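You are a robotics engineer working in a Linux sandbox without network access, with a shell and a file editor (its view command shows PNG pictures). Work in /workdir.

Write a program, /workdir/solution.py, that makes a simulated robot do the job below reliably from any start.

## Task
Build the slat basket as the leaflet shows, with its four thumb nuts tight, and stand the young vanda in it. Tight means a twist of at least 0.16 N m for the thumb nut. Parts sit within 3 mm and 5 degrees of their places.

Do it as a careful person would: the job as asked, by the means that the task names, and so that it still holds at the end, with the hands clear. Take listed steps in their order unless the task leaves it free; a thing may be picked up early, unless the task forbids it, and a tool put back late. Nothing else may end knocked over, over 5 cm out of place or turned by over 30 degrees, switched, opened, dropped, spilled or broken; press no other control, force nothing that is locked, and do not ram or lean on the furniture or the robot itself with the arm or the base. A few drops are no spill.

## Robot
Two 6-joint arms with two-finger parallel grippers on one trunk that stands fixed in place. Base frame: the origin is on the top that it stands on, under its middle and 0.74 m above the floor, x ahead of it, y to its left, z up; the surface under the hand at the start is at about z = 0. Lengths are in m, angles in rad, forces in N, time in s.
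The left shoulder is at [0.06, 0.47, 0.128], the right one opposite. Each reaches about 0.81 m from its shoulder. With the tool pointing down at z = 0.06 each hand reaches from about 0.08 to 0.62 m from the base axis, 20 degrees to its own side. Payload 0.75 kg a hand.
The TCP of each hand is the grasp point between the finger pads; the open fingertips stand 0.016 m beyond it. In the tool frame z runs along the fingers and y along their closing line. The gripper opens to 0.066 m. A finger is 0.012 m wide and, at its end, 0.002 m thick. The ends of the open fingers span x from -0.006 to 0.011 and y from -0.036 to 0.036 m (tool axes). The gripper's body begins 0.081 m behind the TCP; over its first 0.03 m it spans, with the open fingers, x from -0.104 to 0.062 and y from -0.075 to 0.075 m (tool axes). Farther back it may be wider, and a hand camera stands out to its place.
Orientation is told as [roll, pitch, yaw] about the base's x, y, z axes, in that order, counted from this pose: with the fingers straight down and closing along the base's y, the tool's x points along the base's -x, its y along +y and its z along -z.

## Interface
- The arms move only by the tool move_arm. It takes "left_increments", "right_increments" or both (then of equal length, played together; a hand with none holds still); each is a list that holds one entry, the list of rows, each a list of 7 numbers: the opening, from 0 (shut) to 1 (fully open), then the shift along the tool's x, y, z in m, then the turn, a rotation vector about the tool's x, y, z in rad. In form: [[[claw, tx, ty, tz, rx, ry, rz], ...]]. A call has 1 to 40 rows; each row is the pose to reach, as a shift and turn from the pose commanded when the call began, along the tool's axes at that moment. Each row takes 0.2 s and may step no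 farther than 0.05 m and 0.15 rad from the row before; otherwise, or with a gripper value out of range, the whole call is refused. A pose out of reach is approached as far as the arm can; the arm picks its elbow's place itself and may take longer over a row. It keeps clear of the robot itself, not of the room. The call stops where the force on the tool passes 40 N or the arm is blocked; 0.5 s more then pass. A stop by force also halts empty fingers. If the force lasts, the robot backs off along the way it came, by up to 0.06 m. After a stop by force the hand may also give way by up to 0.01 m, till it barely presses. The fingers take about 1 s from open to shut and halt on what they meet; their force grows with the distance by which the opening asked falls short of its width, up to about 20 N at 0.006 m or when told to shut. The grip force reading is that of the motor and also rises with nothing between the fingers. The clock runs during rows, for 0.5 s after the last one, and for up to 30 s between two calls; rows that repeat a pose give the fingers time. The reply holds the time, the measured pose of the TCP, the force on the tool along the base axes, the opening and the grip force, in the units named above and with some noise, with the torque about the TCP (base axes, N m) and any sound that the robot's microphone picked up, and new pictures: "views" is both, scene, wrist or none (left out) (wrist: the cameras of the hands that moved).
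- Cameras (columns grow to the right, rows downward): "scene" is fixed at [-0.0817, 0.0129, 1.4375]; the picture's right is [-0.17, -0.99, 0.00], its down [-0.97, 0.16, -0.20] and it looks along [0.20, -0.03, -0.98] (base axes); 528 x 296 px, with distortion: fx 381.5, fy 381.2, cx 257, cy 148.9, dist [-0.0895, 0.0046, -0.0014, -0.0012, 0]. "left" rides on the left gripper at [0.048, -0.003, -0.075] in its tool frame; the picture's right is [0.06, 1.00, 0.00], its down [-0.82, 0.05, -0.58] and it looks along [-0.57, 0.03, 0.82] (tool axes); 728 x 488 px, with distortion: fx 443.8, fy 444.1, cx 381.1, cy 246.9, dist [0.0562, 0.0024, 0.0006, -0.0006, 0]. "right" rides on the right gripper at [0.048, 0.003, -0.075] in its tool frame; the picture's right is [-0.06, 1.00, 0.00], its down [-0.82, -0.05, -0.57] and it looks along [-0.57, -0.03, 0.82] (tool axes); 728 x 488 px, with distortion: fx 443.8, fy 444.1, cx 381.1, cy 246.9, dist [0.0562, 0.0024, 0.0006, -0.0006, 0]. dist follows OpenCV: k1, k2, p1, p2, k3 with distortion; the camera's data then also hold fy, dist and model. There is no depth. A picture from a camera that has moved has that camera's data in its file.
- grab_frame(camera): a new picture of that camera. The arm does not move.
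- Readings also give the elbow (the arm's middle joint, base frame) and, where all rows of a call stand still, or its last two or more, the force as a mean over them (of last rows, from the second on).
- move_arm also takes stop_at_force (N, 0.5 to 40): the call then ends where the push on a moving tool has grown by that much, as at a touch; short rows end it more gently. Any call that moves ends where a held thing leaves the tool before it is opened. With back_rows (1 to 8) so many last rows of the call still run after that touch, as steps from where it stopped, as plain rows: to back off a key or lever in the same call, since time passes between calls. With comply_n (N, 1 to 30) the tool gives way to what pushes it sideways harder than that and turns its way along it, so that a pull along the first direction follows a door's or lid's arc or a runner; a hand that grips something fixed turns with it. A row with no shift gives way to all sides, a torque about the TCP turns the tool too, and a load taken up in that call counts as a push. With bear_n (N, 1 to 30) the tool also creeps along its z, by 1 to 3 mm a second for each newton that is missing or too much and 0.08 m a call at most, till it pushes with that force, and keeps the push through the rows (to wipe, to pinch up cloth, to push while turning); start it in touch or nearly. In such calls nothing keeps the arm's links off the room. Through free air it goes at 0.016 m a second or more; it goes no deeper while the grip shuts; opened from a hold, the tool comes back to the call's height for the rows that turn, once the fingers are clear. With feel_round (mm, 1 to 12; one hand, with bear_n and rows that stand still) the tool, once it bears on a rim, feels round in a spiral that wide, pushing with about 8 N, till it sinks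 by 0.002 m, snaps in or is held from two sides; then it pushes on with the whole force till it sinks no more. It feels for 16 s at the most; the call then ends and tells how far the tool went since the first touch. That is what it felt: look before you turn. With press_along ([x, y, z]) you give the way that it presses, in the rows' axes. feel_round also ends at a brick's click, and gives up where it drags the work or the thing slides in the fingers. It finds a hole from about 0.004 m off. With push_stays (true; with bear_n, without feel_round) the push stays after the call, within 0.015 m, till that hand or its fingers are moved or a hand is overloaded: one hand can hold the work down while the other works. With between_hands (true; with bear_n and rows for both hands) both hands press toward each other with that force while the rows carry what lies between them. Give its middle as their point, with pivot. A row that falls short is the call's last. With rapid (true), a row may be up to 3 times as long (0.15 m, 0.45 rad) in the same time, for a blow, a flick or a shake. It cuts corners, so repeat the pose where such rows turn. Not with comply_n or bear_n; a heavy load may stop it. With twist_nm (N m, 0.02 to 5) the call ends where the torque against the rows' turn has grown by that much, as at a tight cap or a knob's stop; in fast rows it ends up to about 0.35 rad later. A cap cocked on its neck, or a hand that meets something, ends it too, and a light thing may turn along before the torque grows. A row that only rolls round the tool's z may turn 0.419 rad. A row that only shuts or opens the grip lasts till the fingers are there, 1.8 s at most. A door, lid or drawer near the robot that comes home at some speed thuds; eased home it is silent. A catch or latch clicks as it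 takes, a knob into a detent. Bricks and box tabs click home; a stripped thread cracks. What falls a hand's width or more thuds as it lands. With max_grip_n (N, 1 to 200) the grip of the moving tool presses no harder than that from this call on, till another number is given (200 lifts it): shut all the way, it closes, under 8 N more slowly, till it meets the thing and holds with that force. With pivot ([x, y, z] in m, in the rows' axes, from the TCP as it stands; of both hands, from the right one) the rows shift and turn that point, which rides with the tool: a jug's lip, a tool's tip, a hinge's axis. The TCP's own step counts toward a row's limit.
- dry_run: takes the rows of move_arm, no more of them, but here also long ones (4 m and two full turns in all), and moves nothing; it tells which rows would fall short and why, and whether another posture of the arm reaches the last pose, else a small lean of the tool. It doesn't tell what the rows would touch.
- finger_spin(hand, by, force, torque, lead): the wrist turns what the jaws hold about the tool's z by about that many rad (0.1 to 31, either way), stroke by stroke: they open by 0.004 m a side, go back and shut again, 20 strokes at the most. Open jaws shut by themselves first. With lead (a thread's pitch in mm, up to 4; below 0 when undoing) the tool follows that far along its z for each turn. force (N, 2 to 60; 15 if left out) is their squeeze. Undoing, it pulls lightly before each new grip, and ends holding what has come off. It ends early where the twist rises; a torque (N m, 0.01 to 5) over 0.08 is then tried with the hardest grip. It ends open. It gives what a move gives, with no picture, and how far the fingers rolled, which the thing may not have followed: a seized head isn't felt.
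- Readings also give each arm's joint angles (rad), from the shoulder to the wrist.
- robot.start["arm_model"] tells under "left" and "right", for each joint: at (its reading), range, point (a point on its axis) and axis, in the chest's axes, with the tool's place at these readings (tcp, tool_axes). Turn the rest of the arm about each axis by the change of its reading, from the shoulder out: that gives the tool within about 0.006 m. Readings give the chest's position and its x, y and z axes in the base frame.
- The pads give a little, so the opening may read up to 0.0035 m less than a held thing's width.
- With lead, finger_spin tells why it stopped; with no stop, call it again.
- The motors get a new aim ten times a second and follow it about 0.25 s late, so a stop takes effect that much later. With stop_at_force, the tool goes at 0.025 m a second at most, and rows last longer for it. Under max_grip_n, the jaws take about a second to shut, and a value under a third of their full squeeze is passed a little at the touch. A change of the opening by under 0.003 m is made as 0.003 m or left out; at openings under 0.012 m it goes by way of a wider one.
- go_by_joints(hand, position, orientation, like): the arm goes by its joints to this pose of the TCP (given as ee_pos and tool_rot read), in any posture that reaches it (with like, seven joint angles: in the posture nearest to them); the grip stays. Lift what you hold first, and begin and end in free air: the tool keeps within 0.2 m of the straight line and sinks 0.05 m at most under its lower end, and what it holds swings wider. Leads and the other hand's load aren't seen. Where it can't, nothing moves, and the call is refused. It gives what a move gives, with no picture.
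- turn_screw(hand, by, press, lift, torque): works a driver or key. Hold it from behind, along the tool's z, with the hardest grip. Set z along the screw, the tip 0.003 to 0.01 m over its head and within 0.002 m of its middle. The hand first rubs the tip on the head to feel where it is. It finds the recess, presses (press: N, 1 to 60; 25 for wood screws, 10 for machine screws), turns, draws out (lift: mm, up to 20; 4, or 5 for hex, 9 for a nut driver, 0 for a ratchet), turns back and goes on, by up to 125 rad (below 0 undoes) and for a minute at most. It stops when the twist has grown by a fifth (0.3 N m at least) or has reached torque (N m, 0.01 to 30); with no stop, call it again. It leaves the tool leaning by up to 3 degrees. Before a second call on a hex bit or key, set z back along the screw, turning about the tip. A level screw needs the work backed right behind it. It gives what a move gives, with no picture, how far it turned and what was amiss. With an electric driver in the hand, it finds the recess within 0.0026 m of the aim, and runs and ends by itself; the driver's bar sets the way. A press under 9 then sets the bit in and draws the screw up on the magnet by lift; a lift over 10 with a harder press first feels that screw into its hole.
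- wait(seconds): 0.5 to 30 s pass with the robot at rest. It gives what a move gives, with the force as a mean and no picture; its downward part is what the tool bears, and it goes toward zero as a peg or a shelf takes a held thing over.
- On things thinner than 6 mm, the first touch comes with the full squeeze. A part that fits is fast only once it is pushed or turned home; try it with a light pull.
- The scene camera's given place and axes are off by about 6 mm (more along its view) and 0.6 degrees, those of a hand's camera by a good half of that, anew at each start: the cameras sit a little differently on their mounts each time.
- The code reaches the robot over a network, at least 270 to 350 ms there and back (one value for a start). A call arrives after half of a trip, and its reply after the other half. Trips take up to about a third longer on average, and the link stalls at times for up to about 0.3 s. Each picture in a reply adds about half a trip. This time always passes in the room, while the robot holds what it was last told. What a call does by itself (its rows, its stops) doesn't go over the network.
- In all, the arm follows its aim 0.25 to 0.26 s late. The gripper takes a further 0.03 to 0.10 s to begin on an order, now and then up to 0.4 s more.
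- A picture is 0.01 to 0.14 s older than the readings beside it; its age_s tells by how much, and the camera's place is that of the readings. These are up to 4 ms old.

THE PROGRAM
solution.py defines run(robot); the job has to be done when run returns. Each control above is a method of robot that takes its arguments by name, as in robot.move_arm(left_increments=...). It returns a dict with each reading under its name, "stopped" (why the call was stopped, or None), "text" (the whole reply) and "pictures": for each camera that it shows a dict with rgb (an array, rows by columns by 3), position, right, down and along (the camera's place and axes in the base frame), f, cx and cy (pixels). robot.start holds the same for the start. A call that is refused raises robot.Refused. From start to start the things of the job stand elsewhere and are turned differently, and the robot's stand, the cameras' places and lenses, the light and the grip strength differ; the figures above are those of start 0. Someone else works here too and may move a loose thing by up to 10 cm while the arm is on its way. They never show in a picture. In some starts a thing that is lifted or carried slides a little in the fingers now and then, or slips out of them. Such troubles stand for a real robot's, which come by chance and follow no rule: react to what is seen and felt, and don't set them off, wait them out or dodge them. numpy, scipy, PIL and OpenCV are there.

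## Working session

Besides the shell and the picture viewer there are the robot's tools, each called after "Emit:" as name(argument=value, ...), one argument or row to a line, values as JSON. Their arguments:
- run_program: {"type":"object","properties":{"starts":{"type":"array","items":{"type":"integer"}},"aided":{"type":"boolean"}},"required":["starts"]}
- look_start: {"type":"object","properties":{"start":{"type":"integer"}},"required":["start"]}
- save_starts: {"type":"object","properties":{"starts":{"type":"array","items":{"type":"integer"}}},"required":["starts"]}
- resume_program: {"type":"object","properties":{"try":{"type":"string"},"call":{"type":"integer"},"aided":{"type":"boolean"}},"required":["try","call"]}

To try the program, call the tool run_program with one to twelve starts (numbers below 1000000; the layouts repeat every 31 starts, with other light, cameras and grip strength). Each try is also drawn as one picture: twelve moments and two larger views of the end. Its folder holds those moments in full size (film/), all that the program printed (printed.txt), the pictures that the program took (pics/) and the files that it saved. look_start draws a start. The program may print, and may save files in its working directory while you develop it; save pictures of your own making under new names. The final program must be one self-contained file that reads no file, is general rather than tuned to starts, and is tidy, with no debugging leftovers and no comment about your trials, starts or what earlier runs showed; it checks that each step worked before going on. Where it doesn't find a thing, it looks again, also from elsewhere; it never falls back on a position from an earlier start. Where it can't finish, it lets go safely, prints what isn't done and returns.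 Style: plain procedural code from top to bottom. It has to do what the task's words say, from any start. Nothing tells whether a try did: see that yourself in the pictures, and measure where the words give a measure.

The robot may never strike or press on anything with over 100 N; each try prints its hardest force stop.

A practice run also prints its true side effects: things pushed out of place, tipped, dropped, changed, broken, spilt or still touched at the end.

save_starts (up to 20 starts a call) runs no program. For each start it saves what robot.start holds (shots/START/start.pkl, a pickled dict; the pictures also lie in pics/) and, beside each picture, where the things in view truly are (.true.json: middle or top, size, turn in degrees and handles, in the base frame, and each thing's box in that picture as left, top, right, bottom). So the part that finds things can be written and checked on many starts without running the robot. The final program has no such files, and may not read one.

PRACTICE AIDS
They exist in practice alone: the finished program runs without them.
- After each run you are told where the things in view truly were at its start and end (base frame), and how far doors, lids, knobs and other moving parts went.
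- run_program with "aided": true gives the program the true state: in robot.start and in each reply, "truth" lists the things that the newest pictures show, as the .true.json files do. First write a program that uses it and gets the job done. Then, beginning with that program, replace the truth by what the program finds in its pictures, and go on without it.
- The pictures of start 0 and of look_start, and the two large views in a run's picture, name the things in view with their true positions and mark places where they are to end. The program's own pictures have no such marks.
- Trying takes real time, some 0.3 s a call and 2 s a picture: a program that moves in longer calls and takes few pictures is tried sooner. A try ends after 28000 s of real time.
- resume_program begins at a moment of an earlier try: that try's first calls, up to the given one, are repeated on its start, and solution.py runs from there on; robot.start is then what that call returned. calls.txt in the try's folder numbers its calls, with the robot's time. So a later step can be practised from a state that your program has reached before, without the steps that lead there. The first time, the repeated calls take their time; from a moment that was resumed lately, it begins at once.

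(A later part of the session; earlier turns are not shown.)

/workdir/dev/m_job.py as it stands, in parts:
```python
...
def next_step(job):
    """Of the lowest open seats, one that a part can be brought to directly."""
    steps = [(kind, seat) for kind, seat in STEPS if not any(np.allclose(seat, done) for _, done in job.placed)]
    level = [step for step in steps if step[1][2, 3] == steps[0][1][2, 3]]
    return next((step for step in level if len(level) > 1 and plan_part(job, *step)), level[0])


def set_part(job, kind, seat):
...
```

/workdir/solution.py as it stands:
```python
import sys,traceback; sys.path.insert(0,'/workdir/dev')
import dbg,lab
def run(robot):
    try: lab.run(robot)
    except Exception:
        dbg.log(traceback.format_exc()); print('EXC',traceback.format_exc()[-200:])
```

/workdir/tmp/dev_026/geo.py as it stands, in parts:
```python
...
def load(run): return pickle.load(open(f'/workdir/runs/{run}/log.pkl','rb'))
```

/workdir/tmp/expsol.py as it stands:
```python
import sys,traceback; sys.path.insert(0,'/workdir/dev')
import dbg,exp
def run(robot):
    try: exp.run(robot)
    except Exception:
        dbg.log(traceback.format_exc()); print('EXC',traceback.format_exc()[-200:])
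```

```bash
cd /workdir; cat > tmp/smoke.py <<'E'
import sys,pickle; sys.path.insert(0,'/workdir/dev')
import numpy as np, dbg, m_job, m_nut
from m_job import *
run='026_start35'
def gen(a,b):
    with open(f'/workdir/runs/{run}/log.pkl','rb') as f:
        for k in range(b):
            e=pickle.load(f)
            if k>=a: yield e
G=list(gen(303,372))
class Done(Exception): pass
class R:
    Refused=type('Refused',(Exception,),{}); n=0
    def __getattr__(s,name):
        def call(**kw):
            want=kw.get('views','none')!='none'
            while s.n<len(G) and want and not G[s.n][2].get('pictures'): s.n+=1
            if s.n>=len(G): raise Done
            if not want and G[s.n][2].get('pictures'): return G[s.n-1][2]
            s.last=G[s.n][2]; s.n+=1; return s.last
        return call
job=pickle.load(open(f'/workdir/runs/{run}/job_0302_p14.pkl','rb')); job.robot=R()
for m in list(sys.modules.values()):
    if getattr(m,'__name__','').startswith('m_'): m.picture=lambda *a:None
try: print(set_part(job,*next_step(job)))
except Done: print('done')
E
OMP_NUM_THREADS=1 timeout 500 python3 tmp/smoke.py 2>&1 | cut -c1-170 | tail -50
```

```text
basket fit 190 0.85 [-0.3  0.1 -1.4  2.8  5.1  3.4]
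  aim [ 1.3 -1.8] [-0.2  0.5]
    change [ 0.  -0.   0.   1.3 10.   0. ] got [ 0.5  1.5  1.8  3.5 14.2 -5.5]
  aim [-0.4  1.5] [ 0.3 -0.2]
    change [ 0.   0.   0.  -3.3 -6.4  0. ] got [ 1.   2.2 -1.8 -4.3 -6.   2.9]
  aim [ 0.5 -0.1] [0.2 0.2]
  sink 15.83 got 12.93 lead [  1.1   3.1   5.3  -0.  -12.6   0. ] [ 1.3 -0.3  6.1]
held 46 0.98 [-0.2 -0.   0.3 -1.6 -0.1 -0. ] 1
basket fit 180 0.87 [ 0.  -0.6 -1.  -2.3  1.3 -5.7]
engage -5.78 [0.6 0.4] [0.5 0.5 7.1]
press plan right -0.65 1133 spot [-60.  -25.   83.5] axis [ 0.1  0.2 -1. ] gap 33.40
lowered [0.1 0.9 1.3]
pressed lever [   0.  -551.7 -333.   -10.9  -36.2    0. ] cmd [ 0.  30.7 18.5  8.  17.3  0. ] got [ 0.8 -1.   3.6 -2.2 -3.1  1.3] F [2.3 3.5 6.6] [ 0.5  0.7 17.2] tip [-0
  centre [0.1 2.5 0.7] 0.98 nut [ 60.5  60.5 104.9] z 123.25
strokes 5.67 w 20.20 F [ 1.4  2.3 19.5]
  centre [0.3 1.2 0.4] 0.88 nut [ 60.7  59.8 104. ] z 122.54
strokes 6.33 w 20.20 F [ 2.   1.5 19.6]
  centre [0.5 0.9 0.2] 0.89 nut [ 61.   58.9 103.3] z 122.07
strokes 1.29 w 20.40 F [ 1.   1.5 20.1]
  centre [0.2 2.5 0.3] 0.97 nut [ 59.7  60.2 103. ] z 122.06
strokes 9.05 w 20.40 F [ 1.1  1.1 20. ]
  centre [0.6 1.1 0.1] 0.97 nut [ 60.2  59.3 102.6] z 121.68
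strokes 8.98 w 20.60 F [ 1.2  1.9 20.5]
  centre [0.1 1.6 0.3] 0.92 nut [ 60.2  59.6 101.7] z 121.54
strokes 6.73 w 20.40 F [-0.2  1.3 20.4]
  centre [0.4 2.  0.4] 0.90 nut [ 59.8  60.2 101. ] z 121.36
stroke False 6.33 [-0.7 -1.1] w 20.40 F [ 0.1  1.  20.2]
  centre [0.2 1.8 0.4] 0.93 nut [ 59.9  60.1 101.2] z 121.46
stroke False 6.33 [-1.6 -0.8] w 20.40 F [ 1.1  0.6 20.6]
  centre [0.  1.6 0.4] 0.92 nut [ 59.9  60.  100.9] z 121.25
stroke False 6.33 [-2.8 -1.4] w 20.40 F [ 0.5  1.5 22. ]
  centre [0.4 1.8 0.5] 0.90 nut [ 60.   59.8 100.7] z 121.26
stroke False 6.33 [2.4 4.2] w 20.40 F [-0.5  0.6 20.1]
  centre [-0.1  2.5  0.8] 0.91 nut [ 59.6  60.6 100. ] z 120.77
stroke False 6.33 [-0.3  3.1] w 20.20 F [-0.5  1.  20.4]
  centre [0.2 0.9 0.7] 0.92 nut [ 60.3  59.9 100.2] z 120.86
stroke False 6.33 [-0.7 -1.3] w 20.40 F [ 0.3  0.5 20.9]
  centre [0.3 1.6 0.7] 0.92 nut [ 60.1  59.8 100.2] z 120.85
stroke False 6.33 [0.8 1.5] w 20.40 F [-0.3  1.  20.8]
  centre [-0.1  2.   1. ] 0.93 nut [ 59.2  60.6 100. ] z 120.96
stroke False 6.33 [-0.3 20.5] w 20.20 F [ 0.2  0.  20.2]
  centre [-0.1  1.8  1.4] 0.90 nut [60.  60.1 99.6] z 120.96
stroke True 6.33 [30.  41.1 57. ] w 20.20 F [-0.1 -0.2 21.5]
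basket followed [ 0.1 -1.8] 1.00
SHORT [   0.    15.9  106.6   -3.1 -122.    10.9] [ 1.2  0.6  1.  -0.1  1.4 -1.9] [ 0.6  0.6 20.9]
SHORT [  0.8  20.3  70.7  -1.5 -89.7   0.2] [-0.8  0.3  1.4 -0.1  1.4 -0.8] [-4.1  3.6 -1.1]
SHORT [  872.9   732.4  -374.6  -142.3  -690.7 -2276. ] [ 0.4 -0.1  1.4  0.1  2.1  0.4] [ 1.4  3.3 -3.3]
SHORT [-188.8  119.  -214.7   53.4  127.3 -403.5] [-0.8  0.1  1.5 -0.4  1.6 -0.6] [ 1.3 -1.3  3.8]
SHORT [-364.6  388.1 -153.   312.  -355.9 -313.4] [-1.   0.2  1.3 -0.4  1.7 -1. ] [-3.1 12.2  0.5]
done
```

```bash
cd /workdir; cp tmp/expsol.py solution.py; rm -rf tmp/dev_029; cp -r dev tmp/dev_029
```

```text
(no output)
```

Emit:
run_program(
  starts=[44,45,46,47,48,49,50,51,52,53,54,55],
)

```text
start 44: the program ran to its end; ended at 1018 s after 403 calls; force stops 0; side effects: none; picture: runs/029_start44/film.png
truly, at the start (base frame, m): dark slat middle [0.447, 0.08, 0.007], turned 1.0 degrees; dark slat middle [0.44, -0.007, 0.007], turned -3.0 degrees; pale slat middle [0.42, 0.509, 0.007], turned -152.0 degrees; pale slat middle [0.251, 0.36, 0.007], turned 5.0 degrees; pale slat middle [0.44, -0.08, 0.007], turned -29.0 degrees; pale slat middle [0.222, -0.01, 0.007], turned 3.0 degrees; dark slat middle [0.233, 0.557, 0.007], turned -60.0 degrees; dark slat middle [0.433, 0.343, 0.007], turned 7.0 degrees; pale slat middle [0.224, 0.302, 0.007], turned -14.0 degrees; pale slat middle [0.263, -0.052, 0.007], turned 1.0 degrees; pale slat middle [0.192, 0.07, 0.007], turned -1.0 degrees; pale slat middle [0.268, 0.412, 0.007], turned 1.0 degrees; hanger strap middle [0.259, 0.451, 0.03], turned 5.0 degrees; hanger strap middle [0.202, -0.134, 0.03], turned 143.0 degrees; young vanda middle [0.559, -0.197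, 0.1], turned 0.0 degrees; thumb nut middle [0.139, 0.359, 0.006], turned 36.0 degrees
truly, at the end (base frame, m): dark slat middle [0.279, 0.177, 0.021], turned -86.0 degrees; dark slat middle [0.343, 0.121, 0.063], turned 4.0 degrees; pale slat middle [0.398, 0.185, 0.049], turned -86.0 degrees; pale slat middle [0.334, 0.241, 0.035], turned 4.0 degrees; pale slat middle [0.342, 0.122, 0.09], turned 4.0 degrees; pale slat middle [0.398, 0.185, 0.077], turned -86.0 degrees; dark slat middle [0.335, 0.241, 0.063], turned -176.0 degrees; dark slat middle [0.398, 0.186, 0.021], turned 94.0 degrees; pale slat middle [0.343, 0.122, 0.035], turned -176.0 degrees; pale slat middle [0.279, 0.177, 0.077], turned 94.0 degrees; pale slat middle [0.279, 0.178, 0.049], turned -86.0 degrees; pale slat middle [0.334, 0.24, 0.09], turned 4.0 degrees; hanger strap middle [0.343, 0.121, 0.127], turned -176.0 degrees; hanger strap middle [0.334, 0.242, 0.127], turned -176.0 degrees; young vanda middle [0.559, -0.197, 0.1], turned 0.0 degrees; thumb nut middle [0.139, 0.359, 0.006], turned 36.0 degrees
Not done: part 15

start 45: the program ran to its end; ended at 1628 s after 589 calls; force stops 0; side effects: none; picture: runs/029_start45/film.png
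truly, at the start (base frame, m): dark slat middle [0.433, -0.208, 0.007], turned 6.0 degrees; dark slat middle [0.395, -0.161, 0.007], turned 1.0 degrees; pale slat middle [0.446, 0.205, 0.007], turned -17.0 degrees; pale slat middle [0.34, 0.419, 0.007], turned -179.0 degrees; pale slat middle [0.43, -0.378, 0.007], turned 31.0 degrees; pale slat middle [0.104, -0.142, 0.007], turned -79.0 degrees; dark slat middle [0.546, 0.326, 0.007], turned -14.0 degrees; dark slat middle [0.5, 0.061, 0.007], turned 99.0 degrees; pale slat middle [0.151, 0.142, 0.007], turned 100.0 degrees; pale slat middle [0.183, -0.322, 0.007], turned 154.0 degrees; pale slat middle [0.388, -0.107, 0.007], turned -176.0 degrees; pale slat middle [0.263, 0.253, 0.007], turned 6.0 degrees; hanger strap middle [0.341, 0.324, 0.03], turned -22.0 degrees; hanger strap middle [0.21, -0.244, 0.03], turned -2.0 degrees; young vanda middle [0.529, -0.273, 0.1], turned 0.0 degrees; thumb nut middle [0.318, 0.201, 0.006], turned -17.0 degrees
truly, at the end (base frame, m): dark slat middle [0.288, 0.028, 0.021], turned 87.0 degrees; dark slat middle [0.345, -0.034, 0.063], turned 177.0 degrees; pale slat middle [0.407, 0.022, 0.077], turned -93.0 degrees; pale slat middle [0.351, 0.085, 0.035], turned -3.0 degrees; pale slat middle [0.288, 0.028, 0.049], turned 87.0 degrees; pale slat middle [0.345, -0.034, 0.035], turned 177.0 degrees; dark slat middle [0.407, 0.022, 0.021], turned -93.0 degrees; dark slat middle [0.351, 0.085, 0.063], turned 177.0 degrees; pale slat middle [0.344, -0.036, 0.091], turned -3.0 degrees; pale slat middle [0.351, 0.084, 0.091], turned 177.0 degrees; pale slat middle [0.287, 0.028, 0.077], turned -93.0 degrees; pale slat middle [0.407, 0.022, 0.049], turned -93.0 degrees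; hanger strap middle [0.351, 0.086, 0.127], turned 177.0 degrees; hanger strap middle [0.345, -0.034, 0.128], turned 177.0 degrees; young vanda middle [0.352, 0.025, 0.127], turned -3.0 degrees; thumb nut middle [0.41, 0.082, 0.106], turned 144.0 degrees

start 46: the program ran to its end; ended at 1599 s after 580 calls; force stops 0; side effects: none; picture: runs/029_start46/film.png
truly, at the start (base frame, m): dark slat middle [0.605, -0.36, 0.007], turned 43.0 degrees; dark slat middle [0.452, -0.273, 0.007], turned -5.0 degrees; pale slat middle [0.446, 0.3, 0.007], turned -10.0 degrees; pale slat middle [0.154, -0.133, 0.007], turned -95.0 degrees; pale slat middle [0.463, -0.389, 0.007], turned -96.0 degrees; pale slat middle [0.281, -0.258, 0.007], turned 0.0 degrees; dark slat middle [0.477, -0.148, 0.007], turned 105.0 degrees; dark slat middle [0.443, 0.144, 0.007], turned 0.0 degrees; pale slat middle [0.246, 0.255, 0.007], turned 171.0 degrees; pale slat middle [0.232, -0.304, 0.007], turned 179.0 degrees; pale slat middle [0.304, -0.193, 0.007], turned -5.0 degrees; pale slat middle [0.127, 0.141, 0.007], turned -99.0 degrees; hanger strap middle [0.213, 0.312, 0.03], turned -10.0 degrees; hanger strap middle [0.334, -0.367, 0.03], turned 2.0 degrees; young vanda middle [0.336, -0.469, 0.1], turned -31.0 degrees; thumb nut middle [0.418, 0.08, 0.006], turned 115.0 degrees
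truly, at the end (base frame, m): dark slat middle [0.327, -0.144, 0.063], turned -6.0 degrees; dark slat middle [0.392, -0.091, 0.021], turned 84.0 degrees; pale slat middle [0.327, -0.145, 0.035], turned -6.0 degrees; pale slat middle [0.392, -0.091, 0.077], turned -95.0 degrees; pale slat middle [0.392, -0.091, 0.049], turned -95.0 degrees; dark slat middle [0.273, -0.079, 0.021], turned 84.0 degrees; dark slat middle [0.339, -0.025, 0.063], turned -6.0 degrees; pale slat middle [0.273, -0.079, 0.077], turned -95.0 degrees; pale slat middle [0.338, -0.026, 0.035], turned 174.0 degrees; pale slat middle [0.273, -0.08, 0.049], turned -96.0 degrees; pale slat middle [0.327, -0.146, 0.091], turned 174.0 degrees; hanger strap middle [0.338, -0.026, 0.128], turned 175.0 degrees; hanger strap middle [0.327, -0.144, 0.127], turned -6.0 degrees; young vanda middle [0.329, -0.086, 0.127], turned 174.0 degrees; thumb nut middle [0.387, -0.151, 0.106], turned -83.0 degrees; thumb nut middle [0.398, -0.031, 0.106], turned -8.0 degrees

start 47: the program ran to its end; ended at 1677 s after 600 calls; force stops 0; side effects: none; picture: runs/029_start47/film.png
truly, at the start (base frame, m): dark slat middle [0.448, -0.306, 0.007], turned -8.0 degrees; dark slat middle [0.404, -0.252, 0.007], turned -7.0 degrees; pale slat middle [0.434, 0.181, 0.007], turned 6.0 degrees; pale slat middle [0.157, 0.086, 0.007], turned -30.0 degrees; pale slat middle [0.443, -0.206, 0.007], turned -1.0 degrees; pale slat middle [0.116, -0.211, 0.007], turned -179.0 degrees; dark slat middle [0.442, 0.302, 0.007], turned -15.0 degrees; dark slat middle [0.45, 0.072, 0.007], turned 5.0 degrees; pale slat middle [0.401, -0.174, 0.007], turned 2.0 degrees; pale slat middle [0.272, -0.485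, 0.007], turned -168.0 degrees; pale slat middle [0.224, -0.295, 0.007], turned -20.0 degrees; pale slat middle [0.247, 0.163, 0.007], turned 0.0 degrees; hanger strap middle [0.173, 0.296, 0.03], turned 145.0 degrees; hanger strap middle [0.197, -0.37, 0.03], turned 8.0 degrees; young vanda middle [0.447, -0.444, 0.1], turned 45.0 degrees; thumb nut middle [0.211, 0.009, 0.006], turned 157.0 degrees
truly, at the end (base frame, m): dark slat middle [0.276, -0.075, 0.021], turned 87.0 degrees; dark slat middle [0.395, -0.081, 0.021], turned -93.0 degrees; pale slat middle [0.339, -0.019, 0.091], turned -3.0 degrees; pale slat middle [0.276, -0.075, 0.049], turned 87.0 degrees; pale slat middle [0.395, -0.082, 0.077], turned -93.0 degrees; pale slat middle [0.339, -0.018, 0.035], turned 177.0 degrees; dark slat middle [0.338, -0.018, 0.063], turned -3.0 degrees; dark slat middle [0.332, -0.138, 0.063], turned -3.0 degrees; pale slat middle [0.332, -0.139, 0.091], turned 177.0 degrees; pale slat middle [0.395, -0.08, 0.049], turned -93.0 degrees; pale slat middle [0.332, -0.137, 0.035], turned 177.0 degrees; pale slat middle [0.275, -0.075, 0.077], turned -93.0 degrees; hanger strap middle [0.338, -0.017, 0.128], turned -3.0 degrees; hanger strap middle [0.332, -0.137, 0.127], turned 177.0 degrees; young vanda middle [0.33, -0.076, 0.127], turned 175.0 degrees; thumb nut middle [0.398, -0.021, 0.106], turned -136.0 degrees

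start 48: the program ran to its end; ended at 1640 s after 604 calls; force stops 0; side effects: none; picture: runs/029_start48/film.png
truly, at the start (base frame, m): dark slat middle [0.117, -0.296, 0.007], turned 54.0 degrees; dark slat middle [0.514, -0.241, 0.007], turned 171.0 degrees; pale slat middle [0.41, 0.233, 0.007], turned 99.0 degrees; pale slat middle [0.162, 0.154, 0.007], turned 73.0 degrees; pale slat middle [0.427, -0.092, 0.007], turned -11.0 degrees; pale slat middle [0.23, -0.159, 0.007], turned 3.0 degrees; dark slat middle [0.495, 0.103, 0.007], turned -90.0 degrees; dark slat middle [0.604, 0.293, 0.007], turned 163.0 degrees; pale slat middle [0.289, 0.153, 0.007], turned -17.0 degrees; pale slat middle [0.442, -0.152, 0.007], turned 175.0 degrees; pale slat middle [0.259, -0.121, 0.007], turned -177.0 degrees; pale slat middle [0.262, 0.346, 0.007], turned 44.0 degrees; hanger strap middle [0.115, 0.332, 0.03], turned -117.0 degrees; hanger strap middle [0.283, -0.208, 0.03], turned -8.0 degrees; young vanda middle [0.55, -0.37, 0.1], turned -52.0 degrees; thumb nut middle [0.099, -0.009, 0.006], turned -6.0 degrees
truly, at the end (base frame, m): dark slat middle [0.287, 0.029, 0.021], turned -93.0 degrees; dark slat middle [0.344, -0.034, 0.063], turned 177.0 degrees; pale slat middle [0.406, 0.022, 0.077], turned 87.0 degrees; pale slat middle [0.351, 0.086, 0.091], turned 177.0 degrees; pale slat middle [0.344, -0.034, 0.035], turned -3.0 degrees; pale slat middle [0.287, 0.029, 0.049], turned 87.0 degrees; dark slat middle [0.407, 0.022, 0.021], turned -92.0 degrees; dark slat middle [0.35, 0.086, 0.063], turned 177.0 degrees; pale slat middle [0.406, 0.023, 0.049], turned -93.0 degrees; pale slat middle [0.343, -0.035, 0.091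], turned 177.0 degrees; pale slat middle [0.287, 0.028, 0.077], turned -93.0 degrees; pale slat middle [0.349, 0.085, 0.035], turned -3.0 degrees; hanger strap middle [0.351, 0.084, 0.128], turned 177.0 degrees; hanger strap middle [0.343, -0.034, 0.127], turned 177.0 degrees; young vanda middle [0.351, 0.026, 0.127], turned -5.0 degrees; thumb nut middle [0.41, 0.082, 0.106], turned 94.0 degrees

start 49: the program ran to its end; ended at 1747 s after 631 calls; force stops 0; side effects: none; picture: runs/029_start49/film.png
truly, at the start (base frame, m): dark slat middle [0.445, -0.186, 0.007], turned -25.0 degrees; dark slat middle [0.149, -0.246, 0.007], turned -31.0 degrees; pale slat middle [0.587, 0.347, 0.007], turned 171.0 degrees; pale slat middle [0.222, 0.297, 0.007], turned -171.0 degrees; pale slat middle [0.439, -0.115, 0.007], turned 2.0 degrees; pale slat middle [0.259, -0.09, 0.007], turned -1.0 degrees; dark slat middle [0.429, 0.278, 0.007], turned -11.0 degrees; dark slat middle [0.432, 0.211, 0.007], turned 4.0 degrees; pale slat middle [0.24, 0.194, 0.007], turned 4.0 degrees; pale slat middle [0.228, -0.15, 0.007], turned 5.0 degrees; pale slat middle [0.325, -0.049, 0.007], turned -2.0 degrees; pale slat middle [0.293, 0.449, 0.007], turned -159.0 degrees; hanger strap middle [0.229, 0.359, 0.03], turned -6.0 degrees; hanger strap middle [0.338, -0.305, 0.03], turned 89.0 degrees; young vanda middle [0.473, -0.287, 0.1], turned 2.0 degrees; thumb nut middle [0.232, 0.139, 0.006], turned 46.0 degrees
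truly, at the end (base frame, m): dark slat middle [0.348, 0.152, 0.063], turned 177.0 degrees; dark slat middle [0.342, 0.032, 0.063], turned -3.0 degrees; pale slat middle [0.405, 0.089, 0.077], turned 87.0 degrees; pale slat middle [0.405, 0.089, 0.049], turned -93.0 degrees; pale slat middle [0.286, 0.095, 0.049], turned 87.0 degrees; pale slat middle [0.341, 0.032, 0.091], turned 177.0 degrees; dark slat middle [0.285, 0.095, 0.021], turned -93.0 degrees; dark slat middle [0.405, 0.089, 0.021], turned 87.0 degrees; pale slat middle [0.348, 0.152, 0.035], turned 177.0 degrees; pale slat middle [0.286, 0.095, 0.077], turned 87.0 degrees; pale slat middle [0.348, 0.153, 0.091], turned -3.0 degrees; pale slat middle [0.342, 0.032, 0.035], turned 177.0 degrees; hanger strap middle [0.342, 0.033, 0.128], turned -3.0 degrees; hanger strap middle [0.349, 0.151, 0.127], turned -3.0 degrees; young vanda middle [0.34, 0.091, 0.127], turned 178.0 degrees; thumb nut middle [0.282, 0.035, 0.106], turned 0.0 degrees

start 50: the program ran to its end; ended at 1802 s after 689 calls; force stops 0; side effects: none; picture: runs/029_start50/film.png
truly, at the start (base frame, m): dark slat middle [0.493, -0.263, 0.007], turned 92.0 degrees; dark slat middle [0.438, -0.16, 0.007], turned 3.0 degrees; pale slat middle [0.306, 0.403, 0.007], turned 8.0 degrees; pale slat middle [0.42, 0.392, 0.007], turned -101.0 degrees; pale slat middle [0.449, -0.099, 0.007], turned -11.0 degrees; pale slat middle [0.218, -0.129, 0.007], turned -6.0 degrees; dark slat middle [0.408, 0.214, 0.007], turned -12.0 degrees; dark slat middle [0.412, 0.165, 0.007], turned -2.0 degrees; pale slat middle [0.483, 0.029, 0.007], turned -110.0 degrees; pale slat middle [0.292, -0.229, 0.007], turned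 -16.0 degrees; pale slat middle [0.107, -0.008, 0.007], turned -70.0 degrees; pale slat middle [0.186, 0.151, 0.007], turned -19.0 degrees; hanger strap middle [0.288, 0.24, 0.03], turned -89.0 degrees; hanger strap middle [0.068, -0.194, 0.03], turned -20.0 degrees; young vanda middle [0.346, -0.396, 0.1], turned 151.0 degrees; thumb nut middle [0.093, 0.228, 0.006], turned 3.0 degrees
truly, at the end (base frame, m): dark slat middle [0.344, -0.032, 0.063], turned 178.0 degrees; dark slat middle [0.287, 0.03, 0.021], turned 88.0 degrees; pale slat middle [0.406, 0.027, 0.049], turned -92.0 degrees; pale slat middle [0.349, 0.088, 0.035], turned -2.0 degrees; pale slat middle [0.287, 0.029, 0.077], turned -92.0 degrees; pale slat middle [0.345, -0.032, 0.035], turned -2.0 degrees; dark slat middle [0.349, 0.088, 0.063], turned -1.0 degrees; dark slat middle [0.407, 0.026, 0.021], turned -92.0 degrees; pale slat middle [0.406, 0.026, 0.077], turned -92.0 degrees; pale slat middle [0.287, 0.03, 0.049], turned 88.0 degrees; pale slat middle [0.344, -0.033, 0.091], turned 178.0 degrees; pale slat middle [0.349, 0.089, 0.091], turned -2.0 degrees; hanger strap middle [0.349, 0.087, 0.127], turned 178.0 degrees; hanger strap middle [0.346, -0.031, 0.127], turned 178.0 degrees; young vanda middle [0.343, 0.031, 0.127], turned 176.0 degrees; thumb nut middle [0.289, 0.09, 0.106], turned 153.0 degrees

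start 51: the program ran to its end; ended at 1765 s after 636 calls; force stops 0; side effects: none; picture: runs/029_start51/film.png
truly, at the start (base frame, m): dark slat middle [0.547, -0.228, 0.007], turned 178.0 degrees; dark slat middle [0.431, -0.17, 0.007], turned 0.0 degrees; pale slat middle [0.467, 0.334, 0.007], turned 4.0 degrees; pale slat middle [0.329, 0.415, 0.007], turned -98.0 degrees; pale slat middle [0.429, -0.123, 0.007], turned -4.0 degrees; pale slat middle [0.214, -0.169, 0.007], turned -11.0 degrees; dark slat middle [0.438, 0.226, 0.007], turned 18.0 degrees; dark slat middle [0.329, 0.156, 0.007], turned 4.0 degrees; pale slat middle [0.456, 0.063, 0.007], turned 89.0 degrees; pale slat middle [0.493, -0.365, 0.007], turned 43.0 degrees; pale slat middle [0.236, -0.108, 0.007], turned -1.0 degrees; pale slat middle [0.27, 0.262, 0.007], turned 1.0 degrees; hanger strap middle [0.194, 0.207, 0.03], turned 171.0 degrees; hanger strap middle [0.31, -0.246, 0.03], turned 10.0 degrees; young vanda middle [0.323, -0.366, 0.1], turned -147.0 degrees; thumb nut middle [0.262, 0.35, 0.006], turned 18.0 degrees
truly, at the end (base frame, m): dark slat middle [0.291, 0.031, 0.021], turned 89.0 degrees; pale slat middle [0.41, 0.03, 0.049], turned -91.0 degrees; pale slat middle [0.41, 0.03, 0.077], turned -91.0 degrees; pale slat middle [0.291, 0.031, 0.077], turned -91.0 degrees; pale slat middle [0.349, -0.029, 0.035], turned 180.0 degrees; dark slat middle [0.41, 0.03, 0.021], turned 89.0 degrees; dark slat middle [0.351, 0.091, 0.063], turned 179.0 degrees; pale slat middle [0.351, 0.09, 0.091], turned -1.0 degrees; pale slat middle [0.349, -0.03, 0.091], turned -1.0 degrees; pale slat middle [0.29, 0.032, 0.049], turned -91.0 degrees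; pale slat middle [0.351, 0.091, 0.035], turned -1.0 degrees; hanger strap middle [0.352, 0.092, 0.128], turned -1.0 degrees; hanger strap middle [0.349, -0.028, 0.127], turned 179.0 degrees; young vanda middle [0.346, 0.031, 0.127], turned 179.0 degrees; thumb nut middle [0.411, 0.09, 0.106], turned -169.0 degrees; thumb nut middle [0.291, 0.092, 0.106], turned -8.0 degrees

start 52: the program ran to its end; ended at 1314 s after 455 calls; force stops 0; side effects: none; picture: runs/029_start52/film.png
truly, at the start (base frame, m): dark slat middle [0.557, -0.222, 0.007], turned -3.0 degrees; dark slat middle [0.445, -0.165, 0.007], turned -6.0 degrees; pale slat middle [0.472, 0.264, 0.007], turned 1.0 degrees; pale slat middle [0.275, 0.211, 0.007], turned 7.0 degrees; pale slat middle [0.411, -0.376, 0.007], turned -176.0 degrees; pale slat middle [0.263, -0.154, 0.007], turned -1.0 degrees; dark slat middle [0.364, 0.155, 0.007], turned 7.0 degrees; dark slat middle [0.455, 0.383, 0.007], turned 8.0 degrees; pale slat middle [0.253, 0.283, 0.007], turned 164.0 degrees; pale slat middle [0.285, -0.246, 0.007], turned -13.0 degrees; pale slat middle [0.152, -0.038, 0.007], turned 23.0 degrees; pale slat middle [0.259, 0.433, 0.007], turned 145.0 degrees; hanger strap middle [0.156, 0.092, 0.03], turned 85.0 degrees; hanger strap middle [0.133, -0.246, 0.03], turned 115.0 degrees; young vanda middle [0.471, -0.295, 0.1], turned -173.0 degrees; thumb nut middle [0.484, 0.077, 0.006], turned 9.0 degrees
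truly, at the end (base frame, m): dark slat middle [0.357, 0.093, 0.063], turned -2.0 degrees; dark slat middle [0.296, 0.035, 0.021], turned 88.0 degrees; pale slat middle [0.028, -0.119, 0.008], turned -138.0 degrees; pale slat middle [0.354, -0.027, 0.091], turned -2.0 degrees; pale slat middle [0.354, -0.027, 0.035], turned 178.0 degrees; dark slat middle [0.354, -0.027, 0.063], turned -2.0 degrees; pale slat middle [0.358, 0.093, 0.035], turned 178.0 degrees; pale slat middle [0.415, 0.032, 0.077], turned -92.0 degrees; pale slat middle [0.296, 0.036, 0.049], turned -92.0 degrees; pale slat middle [0.296, 0.035, 0.077], turned 88.0 degrees; hanger strap middle [0.156, 0.092, 0.03], turned 86.0 degrees; hanger strap middle [0.133, -0.246, 0.03], turned 115.0 degrees; young vanda middle [0.312, -0.296, 0.1], turned 179.0 degrees; thumb nut middle [0.38, -0.112, 0.006], turned 48.0 degrees
Not done: part 12

start 53: the program ran to its end; ended at 1742 s after 633 calls; force stops 0; side effects: none; picture: runs/029_start53/film.png
truly, at the start (base frame, m): dark slat middle [0.445, -0.144, 0.007], turned 4.0 degrees; dark slat middle [0.441, -0.393, 0.007], turned -151.0 degrees; pale slat middle [0.393, 0.269, 0.007], turned -180.0 degrees; pale slat middle [0.234, 0.223, 0.007], turned -2.0 degrees; pale slat middle [0.436, -0.078, 0.007], turned 10.0 degrees; pale slat middle [0.277, -0.157, 0.007], turned 7.0 degrees; dark slat middle [0.441, 0.21, 0.007], turned 10.0 degrees; dark slat middle [0.374, 0.162, 0.007], turned -1.0 degrees; pale slat middle [0.16, 0.057, 0.007], turned -93.0 degrees; pale slat middle [0.304, -0.264, 0.007], turned -36.0 degrees; pale slat middle [0.191, -0.095, 0.007], turned -9.0 degrees; pale slat middle [0.216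, 0.356, 0.007], turned -49.0 degrees; hanger strap middle [0.422, 0.341, 0.03], turned 14.0 degrees; hanger strap middle [0.178, -0.349, 0.03], turned -178.0 degrees; young vanda middle [0.469, -0.278, 0.1], turned 175.0 degrees; thumb nut middle [0.493, 0.11, 0.006], turned 9.0 degrees
truly, at the end (base frame, m): dark slat middle [0.345, -0.039, 0.063], turned -2.0 degrees; dark slat middle [0.286, 0.023, 0.021], turned -92.0 degrees; pale slat middle [0.406, 0.019, 0.049], turned 88.0 degrees; pale slat middle [0.348, 0.081, 0.035], turned 178.0 degrees; pale slat middle [0.344, -0.04, 0.091], turned 178.0 degrees; pale slat middle [0.287, 0.023, 0.049], turned 88.0 degrees; dark slat middle [0.406, 0.019, 0.021], turned 89.0 degrees; dark slat middle [0.349, 0.081, 0.063], turned -2.0 degrees; pale slat middle [0.286, 0.023, 0.077], turned -92.0 degrees; pale slat middle [0.345, -0.039, 0.035], turned 179.0 degrees; pale slat middle [0.406, 0.019, 0.077], turned 88.0 degrees; pale slat middle [0.348, 0.081, 0.091], turned -2.0 degrees; hanger strap middle [0.348, 0.08, 0.128], turned -2.0 degrees; hanger strap middle [0.345, -0.039, 0.127], turned -2.0 degrees; young vanda middle [0.341, 0.02, 0.127], turned 175.0 degrees; thumb nut middle [0.288, 0.082, 0.106], turned 106.0 degrees

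start 54: the program ran to its end; ended at 1011 s after 340 calls; force stops 0; side effects: none; picture: runs/029_start54/film.png
truly, at the start (base frame, m): dark slat middle [0.49, -0.199, 0.007], turned 3.0 degrees; dark slat middle [0.433, -0.158, 0.007], turned 1.0 degrees; pale slat middle [0.311, 0.319, 0.007], turned -86.0 degrees; pale slat middle [0.483, 0.047, 0.007], turned 80.0 degrees; pale slat middle [0.407, -0.077, 0.007], turned -6.0 degrees; pale slat middle [0.351, -0.339, 0.007], turned -173.0 degrees; dark slat middle [0.357, 0.204, 0.007], turned -1.0 degrees; dark slat middle [0.443, 0.164, 0.007], turned 0.0 degrees; pale slat middle [0.117, 0.072, 0.007], turned -1.0 degrees; pale slat middle [0.259, -0.139, 0.007], turned 3.0 degrees; pale slat middle [0.118, -0.117, 0.007], turned -62.0 degrees; pale slat middle [0.4, 0.327, 0.007], turned -95.0 degrees; hanger strap middle [0.12, 0.313, 0.03], turned -20.0 degrees; hanger strap middle [0.267, -0.273, 0.03], turned 7.0 degrees; young vanda middle [0.554, -0.3, 0.1], turned 34.0 degrees; thumb nut middle [0.449, 0.29, 0.006], turned -71.0 degrees
truly, at the end (base frame, m): dark slat middle [0.351, -0.03, 0.063], turned 1.0 degrees; dark slat middle [0.29, 0.029, 0.021], turned 91.0 degrees; pale slat middle [0.41, 0.031, 0.049], turned -89.0 degrees; pale slat middle [0.156, -0.042, 0.007], turned 135.0 degrees; pale slat middle [0.407, -0.077, 0.007], turned -6.0 degrees; pale slat middle [0.351, -0.03, 0.035], turned -179.0 degrees; dark slat middle [0.074, 0.132, 0.008], turned 44.0 degrees; dark slat middle [0.41, 0.032, 0.021], turned 91.0 degrees; pale slat middle [0.349, 0.091, 0.035], turned 1.0 degrees; pale slat middle [0.29, 0.029, 0.049], turned 91.0 degrees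; pale slat middle [0.118, -0.117, 0.007], turned -62.0 degrees; pale slat middle [0.4, 0.327, 0.007], turned -95.0 degrees; hanger strap middle [0.12, 0.313, 0.03], turned -20.0 degrees; hanger strap middle [0.267, -0.273, 0.03], turned 7.0 degrees; young vanda middle [0.554, -0.3, 0.1], turned 34.0 degrees; thumb nut middle [0.29, -0.219, 0.006], turned -118.0 degrees
Not done: part 8

start 55: the program ran to its end; ended at 112 s after 24 calls; force stops 0; side effects: none; picture: runs/029_start55/film.png
truly, at the start (base frame, m): dark slat middle [0.556, -0.312, 0.007], turned 2.0 degrees; dark slat middle [0.334, -0.465, 0.007], turned -30.0 degrees; pale slat middle [0.424, 0.157, 0.007], turned -33.0 degrees; pale slat middle [0.35, 0.29, 0.007], turned -119.0 degrees; pale slat middle [0.415, -0.213, 0.007], turned 8.0 degrees; pale slat middle [0.233, -0.32, 0.007], turned 179.0 degrees; dark slat middle [0.492, 0.291, 0.007], turned 151.0 degrees; dark slat middle [0.132, 0.227, 0.007], turned 106.0 degrees; pale slat middle [0.175, 0.006, 0.007], turned 168.0 degrees; pale slat middle [0.204, -0.285, 0.007], turned 179.0 degrees; pale slat middle [0.153, -0.085, 0.007], turned -148.0 degrees; pale slat middle [0.255, 0.135, 0.007], turned -10.0 degrees; hanger strap middle [0.273, 0.263, 0.03], turned 86.0 degrees; hanger strap middle [0.275, -0.362, 0.03], turned -4.0 degrees; young vanda middle [0.555, -0.411, 0.1], turned -9.0 degrees; thumb nut middle [0.474, -0.141, 0.006], turned -138.0 degrees
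truly, at the end (base frame, m): dark slat middle [0.556, -0.312, 0.007], turned 2.0 degrees; dark slat middle [0.334, -0.465, 0.007], turned -30.0 degrees; pale slat middle [0.424, 0.157, 0.007], turned -33.0 degrees; pale slat middle [0.35, 0.29, 0.007], turned -119.0 degrees; pale slat middle [0.415, -0.213, 0.007], turned 8.0 degrees; pale slat middle [0.233, -0.32, 0.007], turned 179.0 degrees; dark slat middle [0.492, 0.291, 0.007], turned 151.0 degrees; dark slat middle [0.132, 0.227, 0.007], turned 106.0 degrees; pale slat middle [0.175, 0.006, 0.007], turned 168.0 degrees; pale slat middle [0.204, -0.285, 0.007], turned 179.0 degrees; pale slat middle [0.153, -0.085, 0.007], turned -148.0 degrees; pale slat middle [0.255, 0.135, 0.007], turned -10.0 degrees; hanger strap middle [0.273, 0.263, 0.03], turned 86.0 degrees; hanger strap middle [0.275, -0.362, 0.03], turned -4.0 degrees; young vanda middle [0.555, -0.411, 0.1], turned -9.0 degrees; thumb nut middle [0.474, -0.141, 0.006], turned -138.0 degrees
  return _methods._mean(a, axis=axis, dtype=dtype,
  ret = um.true_divide(
```

```bash
cd /workdir; cut -c1-200 runs/029_start55/dbg.txt; cat dev/m_look.py
```

```text
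5 9s leaflet [166. 105.] base [  16. -679.]
6 17s base look right
7 24s base look right
9 35s base look right
9 35s leaflet [208.  87.] base [ -26. -661.]
10 38s base look right
11 44s base look right
12 53s base look right
12 53s leaflet [283. 129.] base [ 541. -676.]
13 59s base look right
14 66s base look right
16 77s base look right
16 77s leaflet [193. 105.] base [ -11. -679.]
17 83s STOPPED stopped in row 15 (right hand): the arm was blocked (hand on something outside); the commanded pose is now the measured one M [23.  7. -2.] lead [-332.9  -23.2   38.1  -33.    40.8  118
20 88s base look right
21 94s base look right
23 105s base look right
from m_find import *

# ---------------------------------------------------------------- looking about

KIT = {'pale': 8, 'dark': 4, 'strap': 2, 'nut': 4, 'vanda': 1}


def free_hand(job, arm):
    """Gets the other arm out of the way."""
    if not other_arm(job, arm).load:
        park(job, other_arm(job, arm))


def shown_points(job, arm, poses, points, farthest):
    cameras = poses @ camera_mount(arm.side, job.mean[ARM_SLOT[arm.side]])
    seen = carry(inverse(cameras), points)
    return in_sight(job.open_view[arm.side], project(arm.view, seen), 22) & (norm(seen) < farthest) & (seen[..., 2] > .05)


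def look_at(job, arm, points, distance, weights=None, leans=(-.55, .1), unlike=(), least=.3, floor=0., haste=.05, bearing=None):
    """Takes a picture from where the open hand's camera shows most of the points; tells which those are."""
    weights, count = np.full(len(points), 1 / len(points)) if weights is None else weights, 900
    yaws = job.dice.uniform(-np.pi, np.pi, count) if bearing is None else bearing + np.pi * np.arange(count) + job.dice.uniform(-.3, .3, count)
    poses = hand_pose(0., 0., 0., yaws, job.dice.uniform(*leans, count), job.dice.uniform(-.25, .25, count))
    ray = pixel_rays(arm.view, arm.view.centre * job.dice.uniform([.9, .4], [1.1, 1.1], (count, 2)))
    aim = np.einsum('nij,nj->ni', poses[:, :3, :3], carry(MOUNT[arm.side], distance * ray / norm(ray)[:, None]))
    near = weights * np.exp(-np.maximum(norm(points[:, :2] - SHOULDER[arm.side][:2]), .55) / .05)
    poses[:, :3, 3] = points[job.dice.choice(len(points), count, p=near / near.sum())] - aim
    q = joints_for(job, arm.side, poses)
    poses, q = poses[joint_room(q) > .1], q[joint_room(q) > .1]
    shown = shown_points(job, arm, poses, points, 1.4 * distance)
    alike = sum(np.exp(-norm(poses[:, :3, 0] - T[:3, 0]) ** 2) + np.exp(-norm((poses[:, :3, 3] - T[:3, 3]) / .12) ** 2) for T in unlike)
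    score = shown @ weights - .4 * alike - haste * np.abs(q - arm.q) @ [2, 2, 2, 1, 1, 1]
    balls, solids = room_balls(job), hand_solids(FULL_OPEN)
    for k in np.argsort(-score):
        if shown[k] @ weights > least and clearance(job, arm.side, q[k], solids, balls, floor)[0] > TRAVEL_GAP:
            free_hand(job, arm)
            if travel(job, arm, q[k], True, floor, FULL_OPEN):
                return shown[k]
    return None


def meet_base(job):
    """Finds the base and the leaflet, and gauges both arms on the base."""
    scene = scene_view(job.robot.grab_frame(camera='scene')['pictures']['scene'])
    job.grey['scene'] = table_grey(job, [scene])
    job.base = add_thing(job, 'base', np.eye(4))
    for guess in base_guesses(job, scene):
        put_thing(job, job.base, guess)
        job.room = shift(*guess[:2, 3])
        job.leaflet = find_leaflet(job, scene)
        job.leaflet_balls = leaflet_balls(job.room @ shift(*job.leaflet))
        log('leaflet', job.leaflet * 1000, 'base', guess[:2, 3] * 1000)  #D
        fits = [base_looks(job, arm) for arm in job.arms.values()]
        if all(fits):
            prior = job.cover.copy()
            for view, fit in 3 * (fits[0] + fits[1]):
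                job.cover = prior.copy() if fit is fits[0][0][1] else job.cover
                learn(job, view, [(job.base, facing_like(job, view, job.base, fit))])
            job.room = shift(*job.mean[job.base.slot][:2])
            job.leaflet_balls = leaflet_balls(job.room @ shift(*job.leaflet))
            log('base', job.mean[job.base.slot] * 1000, *[np.degrees(job.mean[ARM_SLOT[s]][:6]) for s in SIDES])  #D
            return True
    return False


def base_looks(job, arm):
    poses, views, fits = [], [], []
    while len(fits) < 3 and len(poses) < len(fits) + 3:
        if look_at(job, arm, carry(pose_of(job, job.base), BASE[0][::9, :3]), .38, leans=(-.5, .3), unlike=poses, floor=ABOVE_ALL) is None:
            break
        poses, views = poses + [tool_pose(job, arm)], views + [arm.view]
        learn_mount(job, arm.view)
        job.grey[arm.side] = table_grey(job, views)
        hide_fingers(job, arm.view)
        fit = find_base(job, arm.view)
        log('base look', arm.side, *(fit and (fit.count, fit.support) or ()))  #D
        fits += [(arm.view, fit)] * bool(fit)
    return fits


def missing(job):
    """The kinds of which fewer have been found than the job still needs."""
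    return [kind for kind, count in KIT.items() if sum(thing.kind == kind for thing in job.things) + sum(sort == kind for sort, _ in job.placed) < count]


def survey(job, rounds=3):
    """Looks over the whole table, and again from elsewhere while something is missing."""
    cells, views = table_cells(job), []
    need = np.ones(len(cells))
    for again in range(rounds):
        for arm in sorted(job.arms.values(), key=lambda arm: arm.parked):
            own = norm(cells[:, :2] - SHOULDER[arm.side][:2]) < norm(cells[:, :2] - SHOULDER[other_arm(job, arm).side][:2]) + .05
            for _ in range(8):
                shown = look_at(job, arm, cells, .44, (need + 1e-6) * own / 100, least=.14, floor=ABOVE_ALL, haste=.012)
                if shown is None:
                    break
                need[shown] *= .12
                views.append(arm.view)
                note_things(job, arm.view)
                if again and not missing(job):
                    return True
        for kind in missing(job):
            if kind == 'vanda':
                meet_vanda(job, views)
            elif job.surveyed and views:
                meet_stray(job, views, kind)
        log('survey', len(views), [(kind, [thing.seen for thing in job.things if thing.kind == kind]) for kind in KIT])  #D
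        job.surveyed = True
        if not missing(job):
            return True
        need = np.sqrt(need)
    return False


def look_round(job, place, radius=.13):
    """Pictures of the table round a place, from several sides, till nothing is missing."""
    cells, arm, poses, views = table_cells(job), nearest_arm(job, place), [], []
    cells = cells[norm(cells[:, :2] - place) < radius]
    weights = np.exp(-(norm(cells[:, :2] - place) / radius) ** 2)
    while len(views) < 3 and len(cells) and missing(job):
        shown = look_at(job, arm, cells, .33, weights / weights.sum(), unlike=poses, least=.15, floor=ABOVE_ALL * ('vanda' in missing(job)))
        if shown is None:
            break
        weights[shown] *= .4
        poses, views = poses + [tool_pose(job, arm)], views + [arm.view]
        note_things(job, arm.view)
    log('look round', place * 1000, len(views), missing(job))  #D
    return views


def nearest_arm(job, place):
    return min(job.arms.values(), key=lambda arm: norm(SHOULDER[arm.side][:2] - place[:2]))


def gauge_vanda(job, T, floor=0.):
    """The vanda's pose from close pictures round T, two of them slanting under its leaves; None if it isn't there."""
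    arm, poses, views = nearest_arm(job, T[:3, 3]), [], []
    for bearing in (yaw_of(T) - .85, yaw_of(T) + .85, None, None, None):
        leans, points = (-.4, .3) if bearing is None else (.25, .6), carry(T, BALLS['vanda'][:, :3])
        if len(views) < 3 and look_at(job, arm, points, .28, leans=leans, unlike=poses, least=.6, floor=floor, haste=.02, bearing=bearing) is not None:
            poses, views = poses + [tool_pose(job, arm)], views + [arm.view]
            if inside_basket(job, T):
                locate_basket(job, arm.view, [(VANDA_BOXES, inverse(camera_of(job, arm.view)) @ T)], .001)
    T, green = fit_vanda(job, views, T, .012)
    if green < .6 * len(views):
        T, green = max((T, green + .1 * len(views)), fit_vanda(job, views, T, .03, True), key=lambda fit: fit[1])
    T = centre_stem(job, views, T)
    log('gauge vanda', len(views), green, T[:3, 3] * 1000, np.degrees(yaw_of(T)), T[:3, 2] * 100)  #D
    for k, view in enumerate(views):  #D
        picture(f'vanda{k}', spots_on(view, carry(inverse(camera_of(job, view)) @ T, VANDA)))  #D
    return T if len(views) > 1 and green > .5 * len(views) else None


def spots_on(view, points):  #D
    im = view.rgb.copy()  #D
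    for p in project(view, points):  #D
        cv2.circle(im, (int(p[0] * 16), int(p[1] * 16)), 24, (0, 255, 255), -1, cv2.LINE_AA, 4)  #D
    return im  #D


def meet_vanda(job, views):
    """Enters the vanda, if these pictures show it, or if it stands in the basket where it was last."""
    inside = 'vanda' in job.last_place and inside_basket(job, shift(*job.last_place['vanda']))
    T = gauge_vanda(job, pose_of(job, job.base) @ shift(z=FLOOR_TOP), ABOVE_ALL) if inside else None
    if T is None and views:
        T = find_vanda(job, views)
        T = None if T is None else gauge_vanda(job, T, ABOVE_ALL)
    if T is not None:
        job.things = [thing for thing in job.things if thing is job.base or thing.seen > 2 or norm((pose_of(job, thing) - T)[:2, 3]) > .07]
        add_thing(job, 'vanda', T, stray=True)


def locate_basket(job, view, screens=(), doubt=.004):
    """Fits the basket as built so far, searching about as far as doubt; tells how well the picture agrees, None if it shows too little."""
    T, _, _, spread = expected(job, *camera_motion(job, view), job.base)
    spread = 4 * spread + body_spread(doubt, doubt, .0003, .002, .002, 7 * doubt)
    fit = search_fit(view, basket_shape(job), T, spread, int(3000 * doubt), .9 if screens else .72, screens, .04)
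    log('basket fit', *(fit and (fit.count, fit.support, pose_twist(inverse(T) @ fit.T) * 1000) or ()))  #D
    if not fit or fit.count < 100:
        return None
    if fit.support > .62:
        picture('basket', overlay(view, fit))  #D
        learn(job, view, [(job.base, facing_like(job, view, job.base, fit))])
    return fit.support


def overlay(view, fit):  #D
    im, px = view.rgb.copy(), project(view, carry(fit.T, fit.points))  #D
    for p, m in zip(px, fit.matched):  #D
        cv2.circle(im, (int(p[0] * 16), int(p[1] * 16)), 20, (0, 255, 255) if m else (255, 0, 255), -1, cv2.LINE_AA, 4)  #D
    return im  #D


def base_may_have_moved(job, by):
    job.cover[job.base.slot, job.base.slot] += np.diag([by, by, 8 * by]) ** 2
    job.base_known = False


def check_basket(job, arm, focus=None, unlike=()):
    """Looks at the basket till it has been fitted."""
    poses = list(unlike)
    for doubt in (.004, .012, .03, .06):
        points = carry(pose_of(job, job.base), BASE[0][::12, :3] if focus is None else np.vstack([BASE[0][::24, :3], focus]))
        if look_at(job, arm, points, .27 + 2 * doubt, unlike=poses, leans=(-.55, .2), haste=.12) is None:
            break
        poses.append(tool_pose(job, arm))
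        job.base_known = (locate_basket(job, arm.view, doubt=doubt) or 0) > .62
        if job.base_known:
            return True
    return False
```

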